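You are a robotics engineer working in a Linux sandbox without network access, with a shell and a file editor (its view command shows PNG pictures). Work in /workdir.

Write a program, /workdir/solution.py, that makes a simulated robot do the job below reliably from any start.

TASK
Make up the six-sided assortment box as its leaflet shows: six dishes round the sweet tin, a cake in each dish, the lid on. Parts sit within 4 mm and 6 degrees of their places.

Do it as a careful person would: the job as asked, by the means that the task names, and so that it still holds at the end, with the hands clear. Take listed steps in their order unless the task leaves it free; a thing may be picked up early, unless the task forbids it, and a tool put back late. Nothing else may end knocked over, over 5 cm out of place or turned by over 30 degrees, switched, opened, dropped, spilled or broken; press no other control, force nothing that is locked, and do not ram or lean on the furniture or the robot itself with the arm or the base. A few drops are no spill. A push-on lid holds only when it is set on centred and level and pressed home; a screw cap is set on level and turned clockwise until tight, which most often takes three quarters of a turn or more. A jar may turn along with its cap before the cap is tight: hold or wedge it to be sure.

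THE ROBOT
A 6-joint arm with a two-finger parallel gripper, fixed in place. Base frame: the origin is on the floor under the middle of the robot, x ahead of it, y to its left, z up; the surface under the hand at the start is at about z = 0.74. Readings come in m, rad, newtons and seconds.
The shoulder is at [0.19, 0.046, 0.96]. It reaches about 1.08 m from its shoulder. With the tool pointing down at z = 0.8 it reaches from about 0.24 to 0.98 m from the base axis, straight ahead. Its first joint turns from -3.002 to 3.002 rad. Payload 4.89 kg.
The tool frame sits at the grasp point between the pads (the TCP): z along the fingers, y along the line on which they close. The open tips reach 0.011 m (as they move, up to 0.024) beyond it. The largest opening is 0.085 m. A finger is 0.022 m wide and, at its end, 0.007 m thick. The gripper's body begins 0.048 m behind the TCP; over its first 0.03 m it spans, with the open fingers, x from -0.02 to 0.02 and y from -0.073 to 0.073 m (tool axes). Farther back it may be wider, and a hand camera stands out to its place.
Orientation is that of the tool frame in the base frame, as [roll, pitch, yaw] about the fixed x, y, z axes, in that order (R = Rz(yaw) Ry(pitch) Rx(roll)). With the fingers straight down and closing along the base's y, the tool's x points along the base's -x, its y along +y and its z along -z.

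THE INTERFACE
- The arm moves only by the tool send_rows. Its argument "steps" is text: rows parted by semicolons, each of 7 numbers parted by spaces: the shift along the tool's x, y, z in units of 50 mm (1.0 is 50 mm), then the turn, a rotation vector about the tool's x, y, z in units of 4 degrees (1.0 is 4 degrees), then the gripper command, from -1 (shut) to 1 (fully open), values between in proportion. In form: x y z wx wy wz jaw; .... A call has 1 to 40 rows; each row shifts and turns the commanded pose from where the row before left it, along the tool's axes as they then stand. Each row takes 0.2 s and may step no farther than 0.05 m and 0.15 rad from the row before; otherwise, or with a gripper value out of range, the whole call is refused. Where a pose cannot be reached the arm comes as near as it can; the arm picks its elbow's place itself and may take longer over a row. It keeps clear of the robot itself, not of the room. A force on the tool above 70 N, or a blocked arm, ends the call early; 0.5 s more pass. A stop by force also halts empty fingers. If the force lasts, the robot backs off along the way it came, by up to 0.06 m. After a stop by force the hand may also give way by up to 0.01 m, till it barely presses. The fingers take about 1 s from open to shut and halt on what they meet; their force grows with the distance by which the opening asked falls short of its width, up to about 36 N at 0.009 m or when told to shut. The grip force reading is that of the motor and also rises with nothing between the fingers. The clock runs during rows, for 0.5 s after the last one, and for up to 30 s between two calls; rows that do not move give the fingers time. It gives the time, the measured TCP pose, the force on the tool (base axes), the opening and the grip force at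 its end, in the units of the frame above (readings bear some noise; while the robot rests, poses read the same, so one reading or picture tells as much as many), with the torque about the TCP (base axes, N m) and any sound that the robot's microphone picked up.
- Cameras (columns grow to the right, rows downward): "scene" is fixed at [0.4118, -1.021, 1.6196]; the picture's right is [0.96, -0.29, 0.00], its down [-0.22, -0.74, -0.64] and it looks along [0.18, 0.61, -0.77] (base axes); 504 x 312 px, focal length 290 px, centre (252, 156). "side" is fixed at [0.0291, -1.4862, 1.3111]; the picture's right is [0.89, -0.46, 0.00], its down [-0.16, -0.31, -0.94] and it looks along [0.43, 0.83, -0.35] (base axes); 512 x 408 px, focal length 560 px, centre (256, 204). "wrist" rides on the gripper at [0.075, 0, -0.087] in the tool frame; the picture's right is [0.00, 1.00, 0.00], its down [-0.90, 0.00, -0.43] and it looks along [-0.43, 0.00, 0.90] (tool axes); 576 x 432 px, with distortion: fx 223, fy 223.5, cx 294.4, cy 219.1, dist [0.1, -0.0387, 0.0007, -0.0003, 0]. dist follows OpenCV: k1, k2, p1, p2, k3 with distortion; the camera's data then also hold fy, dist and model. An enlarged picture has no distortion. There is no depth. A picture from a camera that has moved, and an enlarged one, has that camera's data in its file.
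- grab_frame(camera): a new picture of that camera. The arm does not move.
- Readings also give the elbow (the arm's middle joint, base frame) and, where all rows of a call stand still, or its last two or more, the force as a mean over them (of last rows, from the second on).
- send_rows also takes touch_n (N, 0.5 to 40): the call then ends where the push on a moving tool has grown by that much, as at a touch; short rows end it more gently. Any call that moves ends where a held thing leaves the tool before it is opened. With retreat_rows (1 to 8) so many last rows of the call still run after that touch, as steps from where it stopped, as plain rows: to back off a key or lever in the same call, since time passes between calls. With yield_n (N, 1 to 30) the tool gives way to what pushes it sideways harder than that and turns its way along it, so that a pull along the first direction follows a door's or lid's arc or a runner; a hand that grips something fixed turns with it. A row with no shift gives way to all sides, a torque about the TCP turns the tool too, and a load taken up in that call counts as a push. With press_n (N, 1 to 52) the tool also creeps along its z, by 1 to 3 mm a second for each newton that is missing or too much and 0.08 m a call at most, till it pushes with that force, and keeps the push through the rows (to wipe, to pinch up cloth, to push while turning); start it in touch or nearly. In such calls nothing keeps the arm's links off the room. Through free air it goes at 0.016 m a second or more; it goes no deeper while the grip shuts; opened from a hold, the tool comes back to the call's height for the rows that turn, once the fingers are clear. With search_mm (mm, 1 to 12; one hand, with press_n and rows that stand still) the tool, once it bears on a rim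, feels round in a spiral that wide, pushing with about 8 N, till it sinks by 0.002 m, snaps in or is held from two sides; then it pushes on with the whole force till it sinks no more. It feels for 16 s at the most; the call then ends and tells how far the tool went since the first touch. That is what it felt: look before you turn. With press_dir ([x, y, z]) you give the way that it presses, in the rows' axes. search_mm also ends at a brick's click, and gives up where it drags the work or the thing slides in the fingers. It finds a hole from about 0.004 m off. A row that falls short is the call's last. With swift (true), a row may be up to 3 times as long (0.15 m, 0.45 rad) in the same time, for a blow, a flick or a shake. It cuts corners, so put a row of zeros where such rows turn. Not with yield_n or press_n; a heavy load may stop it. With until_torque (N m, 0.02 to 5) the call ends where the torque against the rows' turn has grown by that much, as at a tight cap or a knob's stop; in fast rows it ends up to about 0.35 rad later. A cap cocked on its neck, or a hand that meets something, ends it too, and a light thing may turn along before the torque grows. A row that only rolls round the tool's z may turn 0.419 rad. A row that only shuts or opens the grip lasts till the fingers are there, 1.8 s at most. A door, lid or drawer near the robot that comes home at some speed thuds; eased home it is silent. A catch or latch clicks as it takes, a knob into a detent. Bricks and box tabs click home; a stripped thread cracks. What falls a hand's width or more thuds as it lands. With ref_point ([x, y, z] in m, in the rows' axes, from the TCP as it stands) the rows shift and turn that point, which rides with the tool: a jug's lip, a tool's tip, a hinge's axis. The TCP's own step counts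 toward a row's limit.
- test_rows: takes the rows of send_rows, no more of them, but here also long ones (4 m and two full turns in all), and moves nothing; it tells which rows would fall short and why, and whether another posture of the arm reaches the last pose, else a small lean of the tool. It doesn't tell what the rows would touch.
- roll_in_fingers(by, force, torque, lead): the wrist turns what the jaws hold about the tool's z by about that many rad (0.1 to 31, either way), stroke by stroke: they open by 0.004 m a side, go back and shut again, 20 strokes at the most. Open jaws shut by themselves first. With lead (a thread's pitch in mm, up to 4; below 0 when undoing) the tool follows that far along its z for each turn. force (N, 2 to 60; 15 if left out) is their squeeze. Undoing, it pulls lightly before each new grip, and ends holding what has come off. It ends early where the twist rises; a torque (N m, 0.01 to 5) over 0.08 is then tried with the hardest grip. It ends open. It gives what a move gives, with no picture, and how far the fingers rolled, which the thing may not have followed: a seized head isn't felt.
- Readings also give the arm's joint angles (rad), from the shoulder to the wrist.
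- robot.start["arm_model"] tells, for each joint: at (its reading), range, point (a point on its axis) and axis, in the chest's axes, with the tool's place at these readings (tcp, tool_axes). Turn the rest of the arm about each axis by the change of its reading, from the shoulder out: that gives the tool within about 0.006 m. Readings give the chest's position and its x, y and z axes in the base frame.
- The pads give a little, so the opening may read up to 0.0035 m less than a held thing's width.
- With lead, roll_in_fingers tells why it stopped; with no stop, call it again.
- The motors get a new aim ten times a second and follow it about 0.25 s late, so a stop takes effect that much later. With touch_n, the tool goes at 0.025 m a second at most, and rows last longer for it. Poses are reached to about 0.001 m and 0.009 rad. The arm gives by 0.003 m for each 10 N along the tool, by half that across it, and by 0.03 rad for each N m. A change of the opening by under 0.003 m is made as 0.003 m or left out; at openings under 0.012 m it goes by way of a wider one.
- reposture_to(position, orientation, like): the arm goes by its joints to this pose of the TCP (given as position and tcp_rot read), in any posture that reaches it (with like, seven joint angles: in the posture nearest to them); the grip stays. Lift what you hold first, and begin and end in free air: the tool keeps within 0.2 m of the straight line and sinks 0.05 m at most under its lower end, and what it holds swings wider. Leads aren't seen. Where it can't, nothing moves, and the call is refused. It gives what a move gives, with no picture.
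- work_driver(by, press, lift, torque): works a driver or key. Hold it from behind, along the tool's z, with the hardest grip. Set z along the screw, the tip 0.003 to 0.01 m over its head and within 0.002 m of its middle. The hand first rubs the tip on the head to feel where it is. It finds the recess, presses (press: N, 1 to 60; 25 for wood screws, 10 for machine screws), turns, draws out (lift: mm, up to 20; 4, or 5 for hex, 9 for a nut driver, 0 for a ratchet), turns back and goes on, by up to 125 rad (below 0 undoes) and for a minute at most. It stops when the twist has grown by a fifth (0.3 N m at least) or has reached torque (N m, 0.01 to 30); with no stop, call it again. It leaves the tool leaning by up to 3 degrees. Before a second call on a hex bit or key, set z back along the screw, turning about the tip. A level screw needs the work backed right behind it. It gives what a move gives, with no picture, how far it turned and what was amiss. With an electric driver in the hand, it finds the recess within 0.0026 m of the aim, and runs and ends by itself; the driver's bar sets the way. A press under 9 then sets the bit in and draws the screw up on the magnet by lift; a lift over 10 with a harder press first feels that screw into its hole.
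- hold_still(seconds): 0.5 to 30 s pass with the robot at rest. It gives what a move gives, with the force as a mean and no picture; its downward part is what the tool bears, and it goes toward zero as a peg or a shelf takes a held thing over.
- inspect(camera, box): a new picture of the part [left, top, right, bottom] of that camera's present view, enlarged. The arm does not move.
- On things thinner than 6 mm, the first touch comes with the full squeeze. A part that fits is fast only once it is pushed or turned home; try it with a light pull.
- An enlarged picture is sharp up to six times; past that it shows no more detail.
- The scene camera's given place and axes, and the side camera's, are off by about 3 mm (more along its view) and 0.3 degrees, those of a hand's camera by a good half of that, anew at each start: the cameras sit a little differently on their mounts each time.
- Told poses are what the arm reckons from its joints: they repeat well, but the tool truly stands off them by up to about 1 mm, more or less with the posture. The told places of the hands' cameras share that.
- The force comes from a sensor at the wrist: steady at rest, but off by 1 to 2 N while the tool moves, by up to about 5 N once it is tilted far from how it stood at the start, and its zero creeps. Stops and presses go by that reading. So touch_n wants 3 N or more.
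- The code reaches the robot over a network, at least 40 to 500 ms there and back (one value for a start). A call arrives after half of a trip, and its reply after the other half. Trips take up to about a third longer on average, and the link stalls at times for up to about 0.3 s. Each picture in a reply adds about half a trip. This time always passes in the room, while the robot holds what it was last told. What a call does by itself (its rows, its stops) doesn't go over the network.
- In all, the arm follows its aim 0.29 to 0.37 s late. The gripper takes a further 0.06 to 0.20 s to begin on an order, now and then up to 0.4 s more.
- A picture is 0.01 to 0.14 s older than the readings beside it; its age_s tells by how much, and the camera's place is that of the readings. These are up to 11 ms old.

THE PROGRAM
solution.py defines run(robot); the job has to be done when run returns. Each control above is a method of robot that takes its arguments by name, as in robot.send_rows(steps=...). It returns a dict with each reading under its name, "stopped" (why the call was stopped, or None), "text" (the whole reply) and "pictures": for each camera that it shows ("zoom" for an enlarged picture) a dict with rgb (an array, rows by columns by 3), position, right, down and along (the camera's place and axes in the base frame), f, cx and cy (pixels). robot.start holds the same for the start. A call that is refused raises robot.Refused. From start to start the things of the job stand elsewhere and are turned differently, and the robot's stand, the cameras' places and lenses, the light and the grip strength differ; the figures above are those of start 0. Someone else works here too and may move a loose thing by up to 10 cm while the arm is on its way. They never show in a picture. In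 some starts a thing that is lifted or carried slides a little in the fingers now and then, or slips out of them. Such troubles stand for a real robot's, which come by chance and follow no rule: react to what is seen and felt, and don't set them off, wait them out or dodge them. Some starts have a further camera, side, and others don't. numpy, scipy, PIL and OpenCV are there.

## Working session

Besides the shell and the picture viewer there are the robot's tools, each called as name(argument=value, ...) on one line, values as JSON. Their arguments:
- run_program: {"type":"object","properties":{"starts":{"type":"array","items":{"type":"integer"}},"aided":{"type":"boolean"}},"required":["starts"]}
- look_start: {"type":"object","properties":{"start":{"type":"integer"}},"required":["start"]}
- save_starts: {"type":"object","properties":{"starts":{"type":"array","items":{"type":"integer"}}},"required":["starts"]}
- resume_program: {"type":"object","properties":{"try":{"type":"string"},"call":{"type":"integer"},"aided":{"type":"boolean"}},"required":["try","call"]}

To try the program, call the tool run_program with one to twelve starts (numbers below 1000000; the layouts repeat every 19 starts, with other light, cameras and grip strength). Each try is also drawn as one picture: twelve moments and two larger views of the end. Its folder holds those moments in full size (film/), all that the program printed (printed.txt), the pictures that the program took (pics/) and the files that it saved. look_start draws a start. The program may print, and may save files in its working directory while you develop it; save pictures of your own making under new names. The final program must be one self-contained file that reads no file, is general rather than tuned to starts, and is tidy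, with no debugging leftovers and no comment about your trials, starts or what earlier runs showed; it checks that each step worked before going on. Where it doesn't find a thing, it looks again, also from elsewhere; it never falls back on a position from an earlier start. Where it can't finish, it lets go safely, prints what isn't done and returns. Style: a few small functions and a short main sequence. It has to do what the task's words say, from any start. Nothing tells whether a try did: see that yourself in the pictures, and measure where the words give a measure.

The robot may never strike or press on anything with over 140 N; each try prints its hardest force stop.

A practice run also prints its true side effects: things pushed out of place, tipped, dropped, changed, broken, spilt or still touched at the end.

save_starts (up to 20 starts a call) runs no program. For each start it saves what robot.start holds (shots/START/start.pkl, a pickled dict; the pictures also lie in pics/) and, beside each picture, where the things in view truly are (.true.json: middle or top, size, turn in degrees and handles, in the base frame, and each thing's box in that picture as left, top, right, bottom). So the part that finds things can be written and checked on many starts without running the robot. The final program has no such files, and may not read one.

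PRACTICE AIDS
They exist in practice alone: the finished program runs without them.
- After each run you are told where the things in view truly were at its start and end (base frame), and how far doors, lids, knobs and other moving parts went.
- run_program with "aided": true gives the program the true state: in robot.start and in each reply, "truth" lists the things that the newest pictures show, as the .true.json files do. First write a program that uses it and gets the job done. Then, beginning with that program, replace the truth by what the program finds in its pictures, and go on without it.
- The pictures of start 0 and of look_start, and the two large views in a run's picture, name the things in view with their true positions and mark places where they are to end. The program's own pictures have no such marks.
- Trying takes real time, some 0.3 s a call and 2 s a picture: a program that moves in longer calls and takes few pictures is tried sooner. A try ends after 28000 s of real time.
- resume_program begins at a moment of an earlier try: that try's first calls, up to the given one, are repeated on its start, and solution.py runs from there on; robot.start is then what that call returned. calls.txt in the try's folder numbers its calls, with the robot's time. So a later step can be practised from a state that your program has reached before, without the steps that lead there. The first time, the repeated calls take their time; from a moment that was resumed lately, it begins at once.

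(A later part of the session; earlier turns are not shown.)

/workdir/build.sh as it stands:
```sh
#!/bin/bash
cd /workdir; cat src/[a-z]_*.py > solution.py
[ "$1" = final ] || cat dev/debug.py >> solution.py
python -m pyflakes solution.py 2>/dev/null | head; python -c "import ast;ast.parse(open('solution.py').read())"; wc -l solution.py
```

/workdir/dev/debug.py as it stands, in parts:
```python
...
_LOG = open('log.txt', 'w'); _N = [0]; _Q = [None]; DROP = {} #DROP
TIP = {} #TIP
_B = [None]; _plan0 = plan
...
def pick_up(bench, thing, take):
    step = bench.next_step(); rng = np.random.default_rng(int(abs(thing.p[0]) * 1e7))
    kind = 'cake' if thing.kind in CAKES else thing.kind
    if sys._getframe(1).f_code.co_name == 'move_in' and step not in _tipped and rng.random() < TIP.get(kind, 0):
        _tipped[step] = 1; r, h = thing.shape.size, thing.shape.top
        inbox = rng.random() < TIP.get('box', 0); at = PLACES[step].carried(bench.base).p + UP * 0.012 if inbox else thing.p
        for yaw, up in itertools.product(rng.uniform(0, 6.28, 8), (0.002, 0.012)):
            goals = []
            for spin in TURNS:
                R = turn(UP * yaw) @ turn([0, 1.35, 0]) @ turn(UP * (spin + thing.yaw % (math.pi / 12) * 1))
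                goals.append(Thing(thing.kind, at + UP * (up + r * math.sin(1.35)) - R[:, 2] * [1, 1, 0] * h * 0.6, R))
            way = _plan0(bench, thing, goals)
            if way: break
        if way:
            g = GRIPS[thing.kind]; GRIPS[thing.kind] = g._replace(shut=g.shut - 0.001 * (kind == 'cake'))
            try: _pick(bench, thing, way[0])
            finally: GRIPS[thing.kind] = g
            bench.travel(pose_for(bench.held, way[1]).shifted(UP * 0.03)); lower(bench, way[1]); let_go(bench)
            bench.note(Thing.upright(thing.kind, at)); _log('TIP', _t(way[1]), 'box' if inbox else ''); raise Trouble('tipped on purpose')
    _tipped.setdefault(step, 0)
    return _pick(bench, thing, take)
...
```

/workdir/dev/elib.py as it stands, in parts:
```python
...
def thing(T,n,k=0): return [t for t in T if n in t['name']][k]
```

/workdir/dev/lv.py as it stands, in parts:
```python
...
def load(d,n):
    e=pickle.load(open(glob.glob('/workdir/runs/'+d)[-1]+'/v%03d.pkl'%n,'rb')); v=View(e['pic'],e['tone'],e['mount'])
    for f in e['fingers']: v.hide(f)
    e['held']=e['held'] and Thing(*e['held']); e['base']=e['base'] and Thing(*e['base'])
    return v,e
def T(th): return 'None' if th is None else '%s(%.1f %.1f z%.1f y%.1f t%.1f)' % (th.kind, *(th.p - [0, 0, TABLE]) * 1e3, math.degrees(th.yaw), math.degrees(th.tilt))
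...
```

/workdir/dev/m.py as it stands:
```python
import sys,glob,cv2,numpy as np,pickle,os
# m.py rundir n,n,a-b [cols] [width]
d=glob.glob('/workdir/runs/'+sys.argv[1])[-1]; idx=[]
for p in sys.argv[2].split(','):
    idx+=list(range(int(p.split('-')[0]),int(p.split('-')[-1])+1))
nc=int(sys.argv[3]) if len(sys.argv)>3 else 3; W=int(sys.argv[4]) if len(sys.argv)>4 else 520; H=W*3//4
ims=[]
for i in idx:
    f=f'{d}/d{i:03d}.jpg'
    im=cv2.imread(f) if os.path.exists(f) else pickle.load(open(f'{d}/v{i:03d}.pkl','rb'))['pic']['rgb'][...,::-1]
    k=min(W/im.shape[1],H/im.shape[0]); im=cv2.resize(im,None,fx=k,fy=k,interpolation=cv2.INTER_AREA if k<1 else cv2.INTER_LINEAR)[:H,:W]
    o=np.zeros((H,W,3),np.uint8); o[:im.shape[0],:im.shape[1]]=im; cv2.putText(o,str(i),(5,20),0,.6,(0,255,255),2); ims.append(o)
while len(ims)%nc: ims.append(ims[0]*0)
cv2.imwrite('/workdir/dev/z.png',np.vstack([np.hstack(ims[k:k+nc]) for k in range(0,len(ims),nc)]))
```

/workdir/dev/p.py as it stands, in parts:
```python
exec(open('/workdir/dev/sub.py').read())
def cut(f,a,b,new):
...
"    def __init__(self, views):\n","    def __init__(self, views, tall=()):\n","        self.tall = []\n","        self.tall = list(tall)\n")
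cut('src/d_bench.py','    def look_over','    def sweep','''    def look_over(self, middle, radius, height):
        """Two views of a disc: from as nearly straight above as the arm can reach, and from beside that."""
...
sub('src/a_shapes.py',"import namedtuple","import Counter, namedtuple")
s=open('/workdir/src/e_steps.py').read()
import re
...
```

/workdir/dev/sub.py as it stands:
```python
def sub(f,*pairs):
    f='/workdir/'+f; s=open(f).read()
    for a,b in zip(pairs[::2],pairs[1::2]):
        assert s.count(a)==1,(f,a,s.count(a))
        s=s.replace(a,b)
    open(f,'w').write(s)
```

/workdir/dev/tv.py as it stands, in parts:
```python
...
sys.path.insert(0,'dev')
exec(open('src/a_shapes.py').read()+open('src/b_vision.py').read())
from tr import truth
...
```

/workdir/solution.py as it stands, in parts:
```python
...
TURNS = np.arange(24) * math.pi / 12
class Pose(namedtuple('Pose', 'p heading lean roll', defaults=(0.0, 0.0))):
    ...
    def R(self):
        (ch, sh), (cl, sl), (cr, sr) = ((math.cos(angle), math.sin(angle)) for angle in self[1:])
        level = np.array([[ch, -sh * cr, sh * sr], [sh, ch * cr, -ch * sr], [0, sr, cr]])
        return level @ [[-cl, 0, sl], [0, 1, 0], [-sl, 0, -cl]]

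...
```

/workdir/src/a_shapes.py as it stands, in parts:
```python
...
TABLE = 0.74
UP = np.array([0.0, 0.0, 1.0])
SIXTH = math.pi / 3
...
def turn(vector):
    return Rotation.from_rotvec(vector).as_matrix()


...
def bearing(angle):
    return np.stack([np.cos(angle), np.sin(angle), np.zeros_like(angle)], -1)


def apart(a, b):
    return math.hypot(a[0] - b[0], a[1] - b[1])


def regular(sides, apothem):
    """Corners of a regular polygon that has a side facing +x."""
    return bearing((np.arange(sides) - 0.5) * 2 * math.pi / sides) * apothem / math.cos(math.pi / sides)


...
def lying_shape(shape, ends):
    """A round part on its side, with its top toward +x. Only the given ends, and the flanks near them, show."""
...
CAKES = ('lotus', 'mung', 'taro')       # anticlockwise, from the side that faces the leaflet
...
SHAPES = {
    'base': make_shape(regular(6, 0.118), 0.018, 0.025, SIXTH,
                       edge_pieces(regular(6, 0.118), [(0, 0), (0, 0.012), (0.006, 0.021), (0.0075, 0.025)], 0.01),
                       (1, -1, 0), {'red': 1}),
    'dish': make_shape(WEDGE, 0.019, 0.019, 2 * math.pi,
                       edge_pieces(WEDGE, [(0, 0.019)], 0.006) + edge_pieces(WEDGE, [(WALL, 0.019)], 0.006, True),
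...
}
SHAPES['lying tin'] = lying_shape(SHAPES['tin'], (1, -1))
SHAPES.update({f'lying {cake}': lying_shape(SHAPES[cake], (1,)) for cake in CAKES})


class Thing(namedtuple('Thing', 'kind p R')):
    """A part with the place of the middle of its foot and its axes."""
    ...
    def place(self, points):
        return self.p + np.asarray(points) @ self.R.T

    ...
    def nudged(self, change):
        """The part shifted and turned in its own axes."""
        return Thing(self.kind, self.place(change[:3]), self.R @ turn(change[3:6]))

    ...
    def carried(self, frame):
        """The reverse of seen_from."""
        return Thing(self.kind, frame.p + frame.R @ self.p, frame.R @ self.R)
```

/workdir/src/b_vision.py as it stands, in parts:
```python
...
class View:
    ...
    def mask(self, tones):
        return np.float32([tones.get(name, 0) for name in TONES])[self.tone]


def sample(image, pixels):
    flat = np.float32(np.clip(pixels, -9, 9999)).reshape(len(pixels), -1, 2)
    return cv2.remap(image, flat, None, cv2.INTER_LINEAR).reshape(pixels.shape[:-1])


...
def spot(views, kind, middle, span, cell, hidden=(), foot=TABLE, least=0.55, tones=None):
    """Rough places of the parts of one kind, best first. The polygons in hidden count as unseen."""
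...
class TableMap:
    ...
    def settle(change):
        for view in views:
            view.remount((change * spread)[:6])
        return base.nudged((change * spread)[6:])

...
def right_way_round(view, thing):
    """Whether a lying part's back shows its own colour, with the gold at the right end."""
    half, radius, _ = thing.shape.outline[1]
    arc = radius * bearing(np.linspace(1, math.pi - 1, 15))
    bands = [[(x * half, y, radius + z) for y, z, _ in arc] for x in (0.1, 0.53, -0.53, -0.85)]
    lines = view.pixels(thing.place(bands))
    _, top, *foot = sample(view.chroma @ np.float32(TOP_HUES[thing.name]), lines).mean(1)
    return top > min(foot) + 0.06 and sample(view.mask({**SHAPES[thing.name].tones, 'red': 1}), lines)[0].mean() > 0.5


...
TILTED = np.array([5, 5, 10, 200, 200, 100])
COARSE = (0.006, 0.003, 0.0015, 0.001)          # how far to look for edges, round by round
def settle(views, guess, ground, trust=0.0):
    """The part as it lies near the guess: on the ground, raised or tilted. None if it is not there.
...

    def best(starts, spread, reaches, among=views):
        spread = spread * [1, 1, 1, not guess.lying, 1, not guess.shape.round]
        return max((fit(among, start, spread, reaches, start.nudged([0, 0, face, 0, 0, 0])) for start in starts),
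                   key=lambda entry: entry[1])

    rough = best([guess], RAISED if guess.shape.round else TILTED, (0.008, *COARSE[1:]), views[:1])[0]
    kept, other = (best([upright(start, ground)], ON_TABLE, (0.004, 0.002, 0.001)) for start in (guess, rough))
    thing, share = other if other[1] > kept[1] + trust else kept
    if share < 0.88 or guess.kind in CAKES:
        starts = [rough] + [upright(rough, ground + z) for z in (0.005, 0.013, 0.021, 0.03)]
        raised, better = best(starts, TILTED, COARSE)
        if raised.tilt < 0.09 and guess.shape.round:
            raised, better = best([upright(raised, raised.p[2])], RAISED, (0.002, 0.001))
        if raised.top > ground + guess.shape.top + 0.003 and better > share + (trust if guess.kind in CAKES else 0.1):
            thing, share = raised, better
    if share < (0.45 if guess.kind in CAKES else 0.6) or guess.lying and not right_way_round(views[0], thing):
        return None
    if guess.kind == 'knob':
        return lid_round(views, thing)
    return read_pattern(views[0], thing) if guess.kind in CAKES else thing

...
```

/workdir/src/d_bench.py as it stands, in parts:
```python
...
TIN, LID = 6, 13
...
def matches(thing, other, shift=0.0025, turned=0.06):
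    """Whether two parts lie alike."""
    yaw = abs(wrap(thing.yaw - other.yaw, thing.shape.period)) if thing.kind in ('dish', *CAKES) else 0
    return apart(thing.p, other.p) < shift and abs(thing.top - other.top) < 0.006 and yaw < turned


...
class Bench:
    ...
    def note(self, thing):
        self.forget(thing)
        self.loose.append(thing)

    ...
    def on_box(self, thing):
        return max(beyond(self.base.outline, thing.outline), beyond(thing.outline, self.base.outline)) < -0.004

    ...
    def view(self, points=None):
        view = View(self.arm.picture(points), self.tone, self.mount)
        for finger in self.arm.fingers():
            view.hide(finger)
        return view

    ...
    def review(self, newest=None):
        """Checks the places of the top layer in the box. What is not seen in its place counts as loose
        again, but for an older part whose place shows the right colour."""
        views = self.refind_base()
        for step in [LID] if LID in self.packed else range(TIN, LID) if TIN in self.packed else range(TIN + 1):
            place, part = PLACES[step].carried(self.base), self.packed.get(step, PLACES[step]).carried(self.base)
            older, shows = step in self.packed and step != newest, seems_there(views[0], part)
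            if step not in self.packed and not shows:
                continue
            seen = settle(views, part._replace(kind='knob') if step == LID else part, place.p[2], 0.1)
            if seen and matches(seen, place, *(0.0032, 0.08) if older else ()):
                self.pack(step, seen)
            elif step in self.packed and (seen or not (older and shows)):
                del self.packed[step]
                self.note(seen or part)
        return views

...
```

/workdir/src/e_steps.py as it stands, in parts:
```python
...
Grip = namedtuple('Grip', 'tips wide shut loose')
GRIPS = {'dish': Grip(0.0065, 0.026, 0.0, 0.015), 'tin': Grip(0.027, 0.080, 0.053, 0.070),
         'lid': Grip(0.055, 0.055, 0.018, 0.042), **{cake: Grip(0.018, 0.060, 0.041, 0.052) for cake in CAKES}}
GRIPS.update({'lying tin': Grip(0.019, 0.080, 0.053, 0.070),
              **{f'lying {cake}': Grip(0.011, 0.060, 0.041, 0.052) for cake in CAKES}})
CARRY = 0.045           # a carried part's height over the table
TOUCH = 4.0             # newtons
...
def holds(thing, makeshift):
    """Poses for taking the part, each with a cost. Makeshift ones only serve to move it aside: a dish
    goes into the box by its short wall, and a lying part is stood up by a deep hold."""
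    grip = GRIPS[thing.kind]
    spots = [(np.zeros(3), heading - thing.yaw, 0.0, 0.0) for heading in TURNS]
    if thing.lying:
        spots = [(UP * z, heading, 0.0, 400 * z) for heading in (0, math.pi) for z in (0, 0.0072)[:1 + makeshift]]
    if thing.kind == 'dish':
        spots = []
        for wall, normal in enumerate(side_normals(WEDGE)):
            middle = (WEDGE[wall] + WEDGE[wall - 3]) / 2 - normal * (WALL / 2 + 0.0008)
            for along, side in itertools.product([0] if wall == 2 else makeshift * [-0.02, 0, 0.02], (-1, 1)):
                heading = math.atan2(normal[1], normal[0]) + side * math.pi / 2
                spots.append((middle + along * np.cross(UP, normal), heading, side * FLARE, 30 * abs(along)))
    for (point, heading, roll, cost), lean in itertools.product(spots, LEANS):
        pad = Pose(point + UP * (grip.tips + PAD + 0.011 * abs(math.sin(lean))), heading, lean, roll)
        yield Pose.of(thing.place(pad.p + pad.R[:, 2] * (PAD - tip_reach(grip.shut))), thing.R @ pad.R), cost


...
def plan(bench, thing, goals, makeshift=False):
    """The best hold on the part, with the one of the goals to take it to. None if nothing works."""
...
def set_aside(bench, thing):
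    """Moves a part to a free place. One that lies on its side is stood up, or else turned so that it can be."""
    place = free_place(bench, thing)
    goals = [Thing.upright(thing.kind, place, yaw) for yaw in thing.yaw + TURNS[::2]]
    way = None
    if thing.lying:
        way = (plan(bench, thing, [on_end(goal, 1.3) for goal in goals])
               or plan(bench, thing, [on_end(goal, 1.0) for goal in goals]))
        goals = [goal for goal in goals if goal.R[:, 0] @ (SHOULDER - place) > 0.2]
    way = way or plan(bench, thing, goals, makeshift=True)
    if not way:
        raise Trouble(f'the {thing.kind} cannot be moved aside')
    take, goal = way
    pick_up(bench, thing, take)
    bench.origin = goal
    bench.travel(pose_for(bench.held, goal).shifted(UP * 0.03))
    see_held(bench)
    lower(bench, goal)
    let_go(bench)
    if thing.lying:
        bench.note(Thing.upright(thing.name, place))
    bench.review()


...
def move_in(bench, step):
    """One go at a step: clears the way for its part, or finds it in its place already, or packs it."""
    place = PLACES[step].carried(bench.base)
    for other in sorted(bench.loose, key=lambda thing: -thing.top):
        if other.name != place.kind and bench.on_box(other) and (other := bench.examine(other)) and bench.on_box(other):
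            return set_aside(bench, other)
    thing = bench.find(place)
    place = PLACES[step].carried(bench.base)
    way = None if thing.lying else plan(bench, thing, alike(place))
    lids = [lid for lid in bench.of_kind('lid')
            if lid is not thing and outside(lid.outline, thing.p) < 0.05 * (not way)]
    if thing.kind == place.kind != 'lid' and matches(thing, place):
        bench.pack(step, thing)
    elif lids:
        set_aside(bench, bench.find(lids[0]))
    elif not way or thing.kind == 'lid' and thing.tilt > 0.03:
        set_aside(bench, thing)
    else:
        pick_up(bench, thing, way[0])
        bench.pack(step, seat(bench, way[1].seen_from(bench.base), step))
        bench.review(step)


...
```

```bash
cd /workdir && cat > /tmp/e.py <<'EOF'
exec(open('dev/sub.py').read())
sub('src/b_vision.py',
'''    return top > min(foot) + 0.06 and sample(view.mask({**SHAPES[thing.name].tones, 'red': 1}), lines)[0].mean() > 0.5
''','''    flank = view.mask({**SHAPES[thing.name].tones, 'red': thing.name == 'tin'})
    return top > min(foot) + 0.06 and sample(flank, lines)[0].mean() > 0.5
''',
'''    def best(starts, spread, reaches, among=views):
''','''    def leaning(thing, toward):
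        R = turn(0.45 * bearing(toward))
        return Thing(thing.kind, thing.place(UP * face) - R[:, 2] * face, R)

    def best(starts, spread, reaches, among=views):
''',
'''        if raised.tilt < 0.09 and guess.shape.round:
''','''        if guess.shape.round and better > 0.4 and (better < 0.88 or raised.tilt > 0.09):
            raised, better = best([raised] + [leaning(raised, k * SIXTH) for k in range(6)], TILTED, (0.008, *COARSE))
        if guess.shape.round and raised.tilt < 0.09:
''')
sub('src/a_shapes.py',
'''SHAPES['lying tin'] = lying_shape(SHAPES['tin'], (1, -1))
SHAPES.update({f'lying {cake}': lying_shape(SHAPES[cake], (1,)) for cake in CAKES})
''','''SHAPES.update({f'{state} {name}': lying_shape(SHAPES[name], (1,) if name in CAKES else (1, -1))
               for state in ('lying', 'cornered') for name in ('tin', *CAKES)})
''')
sub('src/d_bench.py',
'''            seen = settle(views, part._replace(kind='knob') if step == LID else part, place.p[2], 0.1)
''','''            guess = part._replace(kind='knob') if step == LID else part
            guesses = [guess] + [guess._replace(p=p) for p in guess.place(regular(6, 0.011))]
            seen = next(filter(None, (settle(views, guess, place.p[2], 0.1) for guess in guesses)), None)
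''')
sub('src/e_steps.py',
'''GRIPS = {'dish': Grip(0.0065, 0.026, 0.0, 0.015), 'tin': Grip(0.027, 0.080, 0.053, 0.070),
         'lid': Grip(0.055, 0.055, 0.018, 0.042), **{cake: Grip(0.018, 0.060, 0.041, 0.052) for cake in CAKES}}
GRIPS.update({'lying tin': Grip(0.019, 0.080, 0.053, 0.070),
              **{f'lying {cake}': Grip(0.011, 0.060, 0.041, 0.052) for cake in CAKES}})
''','''# A lying part with no room at its flanks is cornered, and is taken by its ends.
GRIPS = {'dish': Grip(0.0065, 0.026, 0.0, 0.015),
         'lid': Grip(0.055, 0.055, 0.018, 0.042),
         'tin': Grip(0.027, 0.080, 0.053, 0.070),
         'lying tin': Grip(0.019, 0.080, 0.053, 0.070),
         'cornered tin': Grip(0.030, 0.064, 0.039, 0.056),
         **{cake: Grip(0.018, 0.060, 0.041, 0.052) for cake in CAKES},
         **{f'lying {cake}': Grip(0.011, 0.060, 0.041, 0.052) for cake in CAKES},
         **{f'cornered {cake}': Grip(0.018, 0.048, 0.029, 0.040) for cake in CAKES}}
''',
'''    if thing.lying:
        spots = [(UP * z, heading, 0.0, 400 * z) for heading in (0, math.pi) for z in (0, 0.0072)[:1 + makeshift]]
''','''    if thing.lying:
        headings = TURNS[6::12] if 'cornered' in thing.kind else TURNS[::12]
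        spots = [(UP * z, heading, 0.0, 400 * z) for heading in headings for z in (0, 0.0072)[:1 + makeshift]]
''',
'''    way = way or plan(bench, thing, goals, makeshift=True)
    if not way:
''','''    way = way or plan(bench, thing, goals, makeshift=True)
    if thing.lying and not way:
        bench.note(thing := thing._replace(kind=f'cornered {thing.name}'))
        way = plan(bench, thing, goals, makeshift=True)
    if not way:
''',
'''    elif not way or thing.kind == 'lid' and thing.tilt > 0.03:
''','''    elif not way or perched:
''',
'''    if thing.kind == place.kind != 'lid' and matches(thing, place):
''','''    perched = {'lid': thing.tilt > 0.03, 'dish': bench.on_box(thing) and thing.top > place.top + 0.004}.get(thing.kind)
    if thing.kind == place.kind != 'lid' and matches(thing, place):
''')
sub('dev/debug.py',
'''        for yaw, up in itertools.product(rng.uniform(0, 6.28, 8), (0.002, 0.012)):
''','''        yaws = rng.uniform(0, 6.28, 8); angle = rng.uniform(0.4, 1.35) if inbox and TIP.get('lean') else 1.35
        if not inbox and rng.random() < TIP.get('wall', 0):
            sides = [bench.base.yaw + k * SIXTH for k in range(6) if math.cos(bench.base.yaw + k * SIXTH) < 0]
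            spot_ = lambda n: bench.base.p + (0.119 + r) * bearing(n)
            n = max(sides, key=lambda n: min(apart(spot_(n), o.p) - o.shape.size for o in bench.loose if o is not thing) + rng.uniform(0, 0.02))
            at, yaws = spot_(n), rng.permutation([n + 1.57, n - 1.57])
        for yaw, up in itertools.product(yaws, (0.002, 0.012, 0.022)):
''',
'''turn([0, 1.35, 0])''','''turn([0, angle, 0])''','''math.sin(1.35))''','''math.sin(angle))''')
EOF
python /tmp/e.py; awk 'length>120 {print FILENAME":"FNR": "length}' src/*.py; ./build.sh; sed -i "s/TIP = {} #TIP/TIP = {'cake':0.6,'tin':1,'box':0.5,'wall':1,'lean':1} #TIP/" solution.py
cat > /tmp/t.py <<'EOF'
exec(open('/workdir/dev/lv.py').read())
for n in (148,150,152,154):
    v,e=load('032_start28',n); w,_=load('032_start28',n+1); views=[v,w]
    g=spot(views[:1],'taro',(0.79,-0.18),0.05,0.001,[],TABLE+0.008,0.3)[0]
    t=time.time(); print(T(settle(views,g,TABLE+.008)),time.time()-t)
v,e=load('032_start28',148); w,_=load('032_start28',149); views=[v,w]
for k in (0,6,7,8):
    p=Thing(*e['packed'][k]).carried(e['base'])
    print(p.kind,[ (s:=settle(views,p.nudged([0,d,0,0,0,0]),p.p[2],.1)) and '%.1f t%.0f'%(apart(s.p,p.p)*1e3,s.tilt*57) for d in (0,.004,.008,.012,.016,.02)])
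EOF
python /tmp/t.py
```

```text
1478 solution.py
taro(793.1 -175.0 z16.7 y38.0 t23.9) 0.4811594486236572
taro(792.1 -175.6 z17.4 y37.1 t20.3) 0.49280810356140137
taro(793.6 -174.7 z17.4 y37.8 t25.2) 0.4047129154205322
taro(792.5 -175.1 z16.6 y38.1 t23.8) 0.4183940887451172
dish ['0.0 t0', '0.1 t0', '0.1 t0', '4.2 t0', None, None]
tin ['0.5 t0', '0.5 t0', '0.5 t0', None, '5.5 t9', '5.5 t9']
lotus ['0.3 t0', '0.3 t0', '0.6 t0', '0.3 t0', '0.3 t0', None]
mung ['0.5 t0', '0.4 t0', '0.4 t0', '0.5 t0', '0.5 t0', None]
```

run_program(starts=[28,35,29,22], aided=true)

```text
start 28: the program ran to its end; ended at 1340 s after 788 calls; force stops 0; side effects: none; picture: runs/033_start28/film.png
truly, at the start (base frame, m): assortment box base middle [0.87, -0.201, 0.752], turned -89.0 degrees; wedge dish middle [0.622, -0.008, 0.749], turned 88.0 degrees; wedge dish middle [0.56, 0.179, 0.749], turned -7.0 degrees; wedge dish middle [0.836, 0.025, 0.749], turned 91.0 degrees; wedge dish middle [0.773, 0.195, 0.749], turned -83.0 degrees; wedge dish middle [0.948, 0.029, 0.749], turned -101.0 degrees; wedge dish middle [0.893, 0.204, 0.749], turned 84.0 degrees; lotus cake middle [0.555, -0.212, 0.755], turned 66.0 degrees; mung bean cake middle [0.648, -0.373, 0.76], turned 8.0 degrees; taro cake middle [0.472, -0.363, 0.755], turned -141.0 degrees; lotus cake middle [0.663, -0.121, 0.755], turned 139.0 degrees; mung bean cake middle [0.569, -0.29, 0.755], turned -10.0 degrees; taro cake middle [0.668, -0.63, 0.761], turned 141.0 degrees; round sweet tin middle [0.773, -0.594, 0.762], turned -121.0 degrees; assortment box lid middle [0.88, -0.485, 0.778], turned -60.0 degrees; cake board middle [0.682, -0.41, 0.743], turned -90.0 degrees
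truly, at the end (base frame, m): assortment box base middle [0.871, -0.201, 0.752], turned -90.0 degrees; wedge dish middle [0.906, -0.262, 0.754], turned -150.0 degrees; wedge dish middle [0.837, -0.14, 0.754], turned 30.0 degrees; wedge dish middle [0.941, -0.2, 0.754], turned -90.0 degrees; wedge dish middle [0.906, -0.141, 0.754], turned -30.0 degrees; wedge dish middle [0.836, -0.26, 0.754], turned 151.0 degrees; wedge dish middle [0.801, -0.201, 0.754], turned 90.0 degrees; lotus cake middle [0.798, -0.201, 0.764], turned 89.0 degrees; mung bean cake middle [0.908, -0.136, 0.764], turned 150.0 degrees; taro cake middle [0.834, -0.135, 0.764], turned 151.0 degrees; lotus cake middle [0.946, -0.201, 0.764], turned 150.0 degrees; mung bean cake middle [0.835, -0.265, 0.764], turned -29.0 degrees; taro cake middle [0.908, -0.264, 0.764], turned 150.0 degrees; round sweet tin middle [0.872, -0.202, 0.767], turned 147.0 degrees; assortment box lid middle [0.871, -0.201, 0.79], turned -90.0 degrees; cake board middle [0.682, -0.41, 0.743], turned -90.0 degrees
Part 2: the dish no longer lies where it was.
Part 7: tipped on purpose.
Part 7: no tin was found.
Part 7: the move was stopped: stopped in row 3: the arm was blocked (arm near the robot's body); the commanded pose is now the measured one.
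Part 9: tipped on purpose.
Part 10: tipped on purpose.
Part 10: the move was stopped: stopped in row 5: the held thing left the tool; the commanded pose is now the measured one.
Part 12: tipped on purpose.
t 1339 views 285 packed 14
err d1.0/0 d0.6/0 d1.1/0 d0.0/0 d1.6/1 d0.4/0 t1.4/0 l0.0/0 m0.5/0 t1.2/1 l2.0/1 m1.8/1 t2.0/0 l0.0/0

start 35: the program ran to its end; ended at 1280 s after 645 calls; force stops 0; side effects: none; picture: runs/033_start35/film.png
truly, at the start (base frame, m): assortment box base middle [0.774, -0.315, 0.752], turned -90.0 degrees; wedge dish middle [0.482, 0.016, 0.749], turned -95.0 degrees; wedge dish middle [0.592, -0.008, 0.749], turned -85.0 degrees; wedge dish middle [0.708, -0.076, 0.749], turned 73.0 degrees; wedge dish middle [0.714, 0.087, 0.749], turned -102.0 degrees; wedge dish middle [0.856, -0.055, 0.749], turned -86.0 degrees; wedge dish middle [0.923, 0.117, 0.749], turned 123.0 degrees; lotus cake middle [0.565, -0.144, 0.755], turned 59.0 degrees; mung bean cake middle [0.449, -0.34, 0.755], turned -77.0 degrees; taro cake middle [0.506, -0.229, 0.755], turned -98.0 degrees; lotus cake middle [0.549, -0.349, 0.76], turned -118.0 degrees; mung bean cake middle [0.572, -0.623, 0.761], turned -109.0 degrees; taro cake middle [0.543, -0.702, 0.759], turned 139.0 degrees; round sweet tin middle [0.73, -0.634, 0.762], turned -94.0 degrees; assortment box lid middle [0.78, -0.585, 0.778], turned -60.0 degrees; flat sweet carton middle [0.74, 0.27, 0.785], turned 0.0 degrees
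truly, at the end (base frame, m): assortment box base middle [0.772, -0.315, 0.752], turned -89.0 degrees; wedge dish middle [0.702, -0.315, 0.754], turned 91.0 degrees; wedge dish middle [0.737, -0.255, 0.754], turned 31.0 degrees; wedge dish middle [0.807, -0.254, 0.754], turned -29.0 degrees; wedge dish middle [0.737, -0.376, 0.754], turned 151.0 degrees; wedge dish middle [0.841, -0.315, 0.754], turned -89.0 degrees; wedge dish middle [0.807, -0.376, 0.754], turned -149.0 degrees; lotus cake middle [0.698, -0.316, 0.764], turned 91.0 degrees; mung bean cake middle [0.809, -0.25, 0.764], turned -89.0 degrees; taro cake middle [0.733, -0.251, 0.764], turned -150.0 degrees; lotus cake middle [0.847, -0.315, 0.764], turned -29.0 degrees; mung bean cake middle [0.737, -0.381, 0.764], turned -89.0 degrees; taro cake middle [0.81, -0.38, 0.764], turned 150.0 degrees; round sweet tin middle [0.772, -0.314, 0.767], turned -93.0 degrees; assortment box lid middle [0.772, -0.315, 0.79], turned -90.0 degrees; assortment box leaflet middle [1.014, -0.3, 0.873], turned -90.0 degrees
Part 8: tipped on purpose.
Part 10: tipped on purpose.
Part 12: the move was stopped: stopped in row 20: the held thing left the tool; the commanded pose is now the measured one.
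Part 13: tipped on purpose.
t 1279 views 223 packed 14
err d1.6/0 d1.1/0 d1.1/0 d1.2/0 d1.1/0 d1.5/0 t1.0/0 l1.3/0 m0.9/0 t0.5/1 l1.0/0 m1.4/0 t0.9/1 l0.0/1

start 29: the program ran to its end; ended at 1795 s after 920 calls; force stops 0; side effects: none; picture: runs/033_start29/film.png
truly, at the start (base frame, m): assortment box base middle [0.763, 0.049, 0.752], turned -89.0 degrees; wedge dish middle [0.518, 0.314, 0.749], turned -10.0 degrees; wedge dish middle [0.474, 0.44, 0.749], turned 177.0 degrees; wedge dish middle [0.678, 0.276, 0.749], turned 111.0 degrees; wedge dish middle [0.658, 0.445, 0.749], turned -28.0 degrees; wedge dish middle [0.838, 0.282, 0.749], turned -95.0 degrees; wedge dish middle [0.946, 0.442, 0.749], turned 142.0 degrees; lotus cake middle [0.573, 0.159, 0.755], turned 121.0 degrees; mung bean cake middle [0.469, -0.017, 0.755], turned -169.0 degrees; taro cake middle [0.497, 0.22, 0.755], turned -123.0 degrees; lotus cake middle [0.389, -0.231, 0.755], turned -159.0 degrees; mung bean cake middle [0.459, 0.058, 0.755], turned 48.0 degrees; taro cake middle [0.462, -0.096, 0.755], turned 140.0 degrees; round sweet tin middle [0.661, -0.388, 0.762], turned -104.0 degrees; assortment box lid middle [0.792, -0.269, 0.778], turned -65.0 degrees
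truly, at the end (base frame, m): assortment box base middle [0.762, 0.049, 0.752], turned -89.0 degrees; wedge dish middle [0.694, 0.048, 0.754], turned 91.0 degrees; wedge dish middle [0.796, -0.011, 0.754], turned -149.0 degrees; wedge dish middle [0.796, 0.11, 0.754], turned -29.0 degrees; wedge dish middle [0.728, -0.012, 0.754], turned 151.0 degrees; wedge dish middle [0.727, 0.11, 0.754], turned 31.0 degrees; wedge dish middle [0.832, 0.049, 0.754], turned -89.0 degrees; lotus cake middle [0.8, 0.115, 0.764], turned -90.0 degrees; mung bean cake middle [0.8, -0.015, 0.764], turned -149.0 degrees; taro cake middle [0.687, 0.049, 0.764], turned -149.0 degrees; lotus cake middle [0.726, -0.015, 0.764], turned -89.0 degrees; mung bean cake middle [0.725, 0.115, 0.764], turned 30.0 degrees; taro cake middle [0.838, 0.051, 0.764], turned -89.0 degrees; round sweet tin middle [0.762, 0.05, 0.767], turned -104.0 degrees; assortment box lid middle [0.761, 0.049, 0.79], turned -89.0 degrees; assortment box leaflet middle [1.0, 0.121, 0.873], turned -89.0 degrees
Part 2: the move was stopped: stopped in row 5: the held thing left the tool; the commanded pose is now the measured one.
Part 7: the fingers met something on the way to the tin.
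Part 7: the fingers met something on the way to the tin.
Part 7: the fingers met something on the way to the tin.
Part 8: tipped on purpose.
Part 9: tipped on purpose.
Part 10: tipped on purpose.
Part 11: tipped on purpose.
Part 11: the move was stopped: stopped in row 5: the held thing left the tool; the commanded pose is now the measured one.
Part 11: the move was stopped: stopped in row 8: the held thing left the tool; the commanded pose is now the measured one.
Part 13: tipped on purpose.
Part 13: the cornered taro is not in the fingers.
t 1794 views 328 packed 14
err d0.2/0 d1.5/0 d2.0/0 d0.2/0 d2.1/0 d1.2/0 t1.0/0 l1.7/1 m2.4/1 t1.3/0 l1.6/0 m0.7/0 t1.2/0 l1.0/0

start 22: the program ran to its end; ended at 975 s after 540 calls; force stops 0; side effects: none; picture: runs/033_start22/film.png
truly, at the start (base frame, m): assortment box base middle [0.827, -0.025, 0.752], turned -87.0 degrees; wedge dish middle [0.527, 0.121, 0.749], turned 26.0 degrees; wedge dish middle [0.54, 0.262, 0.749], turned 179.0 degrees; wedge dish middle [0.695, 0.196, 0.749], turned 150.0 degrees; wedge dish middle [0.68, 0.395, 0.749], turned -30.0 degrees; wedge dish middle [0.855, 0.226, 0.749], turned -115.0 degrees; wedge dish middle [1.013, 0.332, 0.749], turned -101.0 degrees; lotus cake middle [0.654, 0.007, 0.761], turned 173.0 degrees; mung bean cake middle [0.624, -0.33, 0.761], turned 88.0 degrees; taro cake middle [0.632, -0.172, 0.761], turned -90.0 degrees; lotus cake middle [0.589, -0.461, 0.755], turned 4.0 degrees; mung bean cake middle [0.522, -0.092, 0.755], turned -39.0 degrees; taro cake middle [0.504, -0.18, 0.755], turned -103.0 degrees; round sweet tin middle [0.524, -0.331, 0.762], turned 42.0 degrees; assortment box lid middle [0.83, -0.285, 0.778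], turned -60.0 degrees; cake board middle [0.632, -0.21, 0.743], turned -90.0 degrees
truly, at the end (base frame, m): assortment box base middle [0.828, -0.023, 0.752], turned -88.0 degrees; wedge dish middle [0.793, 0.036, 0.754], turned 33.0 degrees; wedge dish middle [0.865, -0.083, 0.754], turned -148.0 degrees; wedge dish middle [0.861, 0.038, 0.754], turned -28.0 degrees; wedge dish middle [0.758, -0.026, 0.754], turned 92.0 degrees; wedge dish middle [0.898, -0.021, 0.754], turned -88.0 degrees; wedge dish middle [0.795, -0.085, 0.754], turned 152.0 degrees; lotus cake middle [0.904, -0.02, 0.764], turned -147.0 degrees; mung bean cake middle [0.793, -0.089, 0.764], turned 93.0 degrees; taro cake middle [0.789, 0.04, 0.764], turned -88.0 degrees; lotus cake middle [0.756, -0.027, 0.764], turned 32.0 degrees; mung bean cake middle [0.863, 0.043, 0.764], turned -27.0 degrees; taro cake middle [0.87, -0.087, 0.764], turned -87.0 degrees; round sweet tin middle [0.828, -0.023, 0.767], turned 58.0 degrees; assortment box lid middle [0.829, -0.023, 0.79], turned -88.0 degrees; cake board middle [0.632, -0.21, 0.743], turned -90.0 degrees
Part 4: the dish no longer lies where it was.
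Part 7: tipped on purpose.
Part 10: tipped on purpose.
Part 12: the mung is not in the fingers.
Part 13: the move was stopped: stopped in row 16: the held thing left the tool; the commanded pose is now the measured one.
t 974 views 185 packed 14
err d0.4/0 d0.8/0 d2.1/1 d0.6/0 d0.2/0 d0.6/0 t0.0/0 l1.1/1 m0.3/1 t1.0/0 l3.3/0 m0.3/1 t2.3/1 l1.0/0
```

```bash
cd /workdir && grep -n -B14 -A3 "arm was blocked" runs/033_start28/log.txt | grep -v best_turn | sed 's/  */ /g' | cut -c1-260 | head -24; echo; grep -B5 "! pick_up the fingers met" runs/033_start29/log.txt | grep -v " text " | sed 's/  */ /g' | cut -c1-200 | head -12; echo; grep -A12 "> pick_up cornered" runs/033_start*/log.txt | grep -E "pick_up|gap 29|gap 39" | sed 's/  */ /g; s/runs.033_//; s/err.*//' | cut -c1-150 | awk '!s[$1 $2 $3]++' | head -30
```

```text
969- 637.0 send 1 [742 26 z40.9 h-1.05 l0.24 r0.00] gap 53/57.1 F20.8 err [-0.2 -0.5 -0.2] [-1.6 0.8 -2.8] f [ 1.5 -0.4 1. ] 
970- 638.0 send 1 [742 26 z40.9 h-1.05 l0.24 r0.00] gap 53/57.1 F20.2 err [-0.2 -0.5 -0.2] [-1.6 0.8 -2.8] f [ 1.3 -0.5 1. ] 
971- 639.7 send 5 [742 26 z86.6 h-1.05 l0.24 r0.00] gap 53/57.1 F20.2 err [-0.3 -0.3 0.4] [-1.6 0.8 -2.8] f [ 1.3 -0.2 -0.5] 
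972- 646.9 send 31 [690 120 z65.3 h2.10 l-1.06 r-0.00] gap 53/57.1 F19.7 err [-0.6 -0.1 0.2] [3.1 4.5 4.8] f [ 2.4 -1.3 0.1] 
973- 646.9 > lower lying tin(709.1 85.6 z21.2 y-59.9 t74.5)
974- 650.2 send 12 [690 120 z35.3 h2.10 l-1.06 r-0.00] gap 53/57.1 F20.6 err [ 0.5 -0.8 2.2] [-3.7 -5.6 -2.6] f [ 2.7 -1. 0.9] {'touch_n': 4.0} STOP stopped in row 12: the force on the tool changed by as much as was asked; the commanded pose now lies on the ro
975- 650.2 text ft_force: [2.7, -1.0, 0.9] | torque: [0.22, 0.21, -0.18] | stopped in row 12: the force on the tool changed by as much as was asked; the commanded pose now lies on the row's line, as far along as the tool got
976- 650.2 < lower False cpu 0.0
977- 650.2 > let_go
978- 651.6 send 1 [690 119 z37.5 h2.09 l-1.07 r-0.01] gap 70/70.3 F0.1 err [0. 0. 0.] [0. 0. 0.] f [ 2.5 -1.1 1.1] 
979- 652.6 send 1 [690 119 z37.5 h2.09 l-1.07 r-0.01] gap 70/70.3 F0.1 err [0. 0. 0.] [0. 0. 0.] f [ 2.5 -1.1 1. ] 
980- 654.3 send 5 [690 119 z82.5 h2.09 l-1.07 r-0.01] gap 70/70.3 F0.0 err [-0.2 0.1 0.4] [0. 0. 0.] f [ 2.3 -1.1 0.7] 
981- 654.3 < let_go lying tin(709.6 84.7 z23.7 y-60.2 t74.8) cpu 0.0
982- 654.3 > review
983: 655.7 send 14 [861 -182 z213.0 h2.09 l0.00 r0.00] gap 85/85.2 F0.0 err [-170.7 301.4 -81.5] [-919.9 -538.9 -4.2] f [ 2.5 -1.3 1.6] STOP stopped in row 3: the arm was blocked (arm near the robot's body); the commanded pose is now the measured one 
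984: 655.7 text ft_force: [2.5, -1.3, 1.6] | torque: [0.28, 0.27, -0.18] | out of reach, approached as far as the arm can: row 3 (row 3: the arm would meet the robot's body; short by 0.026 m and 0.0 rad) | stops so far: 1 | stopped in row 3: the arm was blocke
985: 655.7 ! review the move was stopped: stopped in row 3: the arm was blocked (arm near the robot's body); the commanded pose is now the measured one
986: 655.7 ! set_aside the move was stopped: stopped in row 3: the arm was blocked (arm near the robot's body); the commanded pose is now the measured one
987: 655.7 ! move_in the move was stopped: stopped in row 3: the arm was blocked (arm near the robot's body); the commanded pose is now the measured one
988- 655.7 > free_hand
989- 657.3 send 4 [690 119 z181.5 h2.09 l-1.07 r-0.01] gap 85/85.2 F0.1 err [ 0.2 0. -1.7] [0.2 1.8 0.4] f [ 2.5 -1.2 0.3] 
990- 657.3 > review

 518.2 > pick_up tin(660.5 -388.1 z0.0 y0.0 t0.0) [661 -388 z47.4 h-0.26 l-0.00 r0.00]
 525.1 send 19 [661 -388 z78.4 h-0.26 l0.00 r0.00] gap 80/80.0 F0.0 err [-0.4 -0.2 -1.1] [ 6.7 3.4 -3.8] f [-0.6 -1.1 0.1] 
 525.1 fit#93 pick_up tin(660.6 -388.3 z0.7 y0.0 t0.0) q1.00 d [ 0.1 -0.2 0.7] [0. 0. 0.]
 527.7 send 7 [661 -388 z48.0 h-0.26 l0.00 r0.00] gap 80/80.0 F0.0 err [ 0.5 -0.4 8.6] [-6.9 -0.2 -2.8] f [-0.5 -0.5 -0.6] {'touch_n': 4.0} STOP stopped in row 6: the force on the tool changed by as m
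 527.7 ! pick_up the fingers met something on the way to the tin
--
 544.7 > pick_up tin(660.9 -387.9 z0.0 y0.0 t0.0) [661 -388 z47.4 h-0.26 l-0.00 r0.00]
 548.0 send 7 [661 -388 z78.4 h-0.26 l0.00 r0.00] gap 80/80.0 F0.1 err [-0.6 -0.2 0.8] [-4.1 6.3 -1.8] f [-0.8 -1.2 -0.3] 
 548.0 fit#98 pick_up tin(660.9 -388.0 z0.3 y0.0 t0.0) q1.00 d [-0. -0.1 0.3] [0. 0. 0.]
 550.9 send 8 [661 -388 z47.6 h-0.26 l0.00 r0.00] gap 80/80.0 F0.1 err [0.2 0.3 9. ] [ 1.4 3.8 -1.8] f [-2.1 0.1 -0.2] {'touch_n': 4.0} STOP stopped in row 7: the force on the tool changed by as much 
 550.9 ! pick_up the fingers met something on the way to the tin
--

start29/log.txt: 701.0 > pick_up cornered lotus(695.8 177.7 z0.0 y30.6 t0.0) [696 178 z41.8 h-1.04 l-0.00 r0.00]
start29/log.txt- 717.1 fit#129 pick_up cornered lotus(695.8 177.7 z0.9 y30.6 t0.0) q1.00 d [ 0. -0.1 0.9] [0. 0. 0.]
start29/log.txt- 722.6 send 1 [696 178 z42.7 h-1.04 l0.00 r0.00] gap 29/29.6 F0.8 
start29/log.txt- 723.8 send 1 [696 178 z43.9 h-1.04 l0.00 r-0.00] gap 29/30.0 F1.4 
start29/log.txt- 725.8 send 5 [696 178 z86.8 h-1.04 l0.00 r0.00] gap 29/30.0 F0.9 
start29/log.txt- 731.3 send 20 [610 180 z72.9 h1.05 l0.00 r-0.00] gap 29/30.0 F0.8 
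start29/log.txt- 735.1 send 11 [610 180 z42.9 h1.05 l0.00 r-0.00] gap 29/30.0 F0.9 
start29/log.txt:1142.5 > pick_up cornered lotus(687.4 168.3 z0.0 y-153.1 t0.0) [687 168 z41.8 h2.04 l-0.00 r0.00]
start29/log.txt-1149.1 fit#206 pick_up cornered lotus(687.2 168.4 z0.5 y-153.1 t0.0) q1.00 d [ 0.1 -0.2 0.5] [0. 0. 0.]
start29/log.txt-1154.6 send 1 [687 168 z42.3 h2.04 l0.00 r0.00] gap 29/29.6 F0.0 
start29/log.txt-1155.8 send 1 [687 169 z42.7 h2.04 l0.00 r-0.00] gap 29/29.6 F0.4 
start29/log.txt-1157.8 send 5 [687 168 z86.8 h2.04 l0.00 r0.00] gap 29/29.6 F0.4 
start29/log.txt-1160.6 send 6 [680 255 z72.3 h2.04 l0.00 r-0.00] gap 29/29.6 F0.5 
start29/log.txt-1164.5 send 12 [680 255 z42.3 h2.04 l0.00 r-0.00] gap 29/29.6 F0.2 
start29/log.txt:1510.6 > pick_up cornered taro(694.8 176.5 z0.0 y29.0 t0.0) [695 177 z41.8 h2.08 l-0.00 r0.00]
start29/log.txt-1517.3 fit#275 pick_up cornered taro(694.8 176.4 z-0.0 y29.0 t0.0) q0.94 d [ 0. -0.2 -0. ] [0. 0. 0.]
start29/log.txt-1522.8 send 1 [695 176 z41.8 h2.08 l0.00 r0.00] gap 29/29.2 F0.0 
start29/log.txt-1524.0 send 1 [695 176 z42.1 h2.08 l-0.00 r-0.00] gap 29/29.6 F0.0 
start29/log.txt-1526.0 send 5 [695 176 z86.8 h2.08 l0.00 r0.00] gap 29/29.2 F0.0 
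start29/log.txt-1526.0 ! pick_up the cornered taro is not in the fingers
start29/log.txt-1527.7 send 1 [695 176 z86.9 h2.08 l-0.00 r-0.00] gap 29/29.2 F0.0 
start29/log.txt:1573.8 > pick_up cornered taro(693.5 175.5 z0.0 y29.8 t0.0) [694 175 z41.8 h2.09 l-0.00 r0.00]
start29/log.txt-1587.0 fit#291 pick_up cornered taro(693.5 175.5 z1.0 y29.8 t0.0) q1.00 d [0. 0. 1.] [0. 0. 0.]
start35/log.txt:1073.4 > pick_up cornered taro(695.3 -201.5 z0.0 y-148.2 t0.0) [695 -202 z41.8 h-1.02 l-0.00 r0.00]
start35/log.txt-1085.5 fit#190 pick_up cornered taro(695.1 -201.4 z-1.2 y-148.2 t0.0) q0.83 d [ 0.1 -0.2 -1.2] [0. 0. 0.]
start35/log.txt-1091.3 send 1 [695 -201 z40.6 h-1.02 l0.00 r0.00] gap 29/29.1 F0.1 
start35/log.txt-1092.6 send 1 [696 -202 z40.5 h-1.01 l0.00 r0.00] gap 29/29.1 F0.6 
start35/log.txt-1094.6 send 5 [695 -201 z86.8 h-1.02 l0.00 r0.00] gap 29/29.1 F1.2 
start35/log.txt-1097.5 send 6 [700 -115 z71.7 h-1.01 l0.00 r0.00] gap 29/29.1 F1.3 
start35/log.txt-1101.4 send 11 [700 -115 z41.7 h-1.01 l0.00 r0.00] gap 29/29.1 F0.7 
```

```bash
cd /workdir && grep -E "tall|> pick_up tin" runs/033_start29/log.txt | sed 's/.*tall/tall/' | uniq | cut -c1-200 | head; cat > /tmp/t.py <<'EOF'
exec(open('/workdir/dev/lv.py').read())
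v,e=load('033_start29',93); tr=e['truth']; tr=tr['things'] if isinstance(tr,dict) else tr
for t in tr:
    if any(k in t['name'] for k in ('carton','lid','tin')): print(t)
import json
for f in glob.glob('/workdir/shots/10/pics/*.true.json'):
    d=json.load(open(f)); d=d['things'] if isinstance(d,dict) else d
    for t in d:
        if 'carton' in t['name']: print(t)
EOF
python /tmp/t.py; python dev/m.py 033_start29 7-12 3 520
```

```text
tall [([0.75, 0.66], 0.835), ([0.99, 0.19], 1.01)]
 518.2 > pick_up tin(660.5 -388.1 z0.0 y0.0 t0.0) [661 -388 z47.4 h-0.26 l-0.00 r0.00]
 544.7 > pick_up tin(660.9 -387.9 z0.0 y0.0 t0.0) [661 -388 z47.4 h-0.26 l-0.00 r0.00]
 567.6 > pick_up tin(661.0 -388.0 z0.0 y0.0 t0.0) [661 -388 z47.4 h-0.26 l-0.00 r0.00]
 590.6 > pick_up tin(660.8 -388.0 z0.0 y0.0 t0.0) [661 -388 z47.4 h-0.26 l-0.00 r0.00]
tall [([0.75, 0.66], 0.835), ([0.99, 0.19], 1.01)]
{'name': 'round sweet tin', 'centre': [0.661, -0.388, 0.762], 'size': [0.058, 0.058, 0.044], 'yaw': -104.0, 'tilt': 0, 'foot_top_z': [0.74, 0.784]}
{'name': 'assortment box lid', 'centre': [0.792, -0.269, 0.778], 'size': [0.267, 0.232, 0.076], 'yaw': -65.0, 'tilt': 0, 'foot_top_z': [0.74, 0.816]}
{'name': 'flat sweet carton', 'centre': [0.74, -0.52, 0.785], 'size': [0.34, 0.13, 0.09], 'yaw': -180.0, 'tilt': 0, 'foot_top_z': [0.74, 0.83]}
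```

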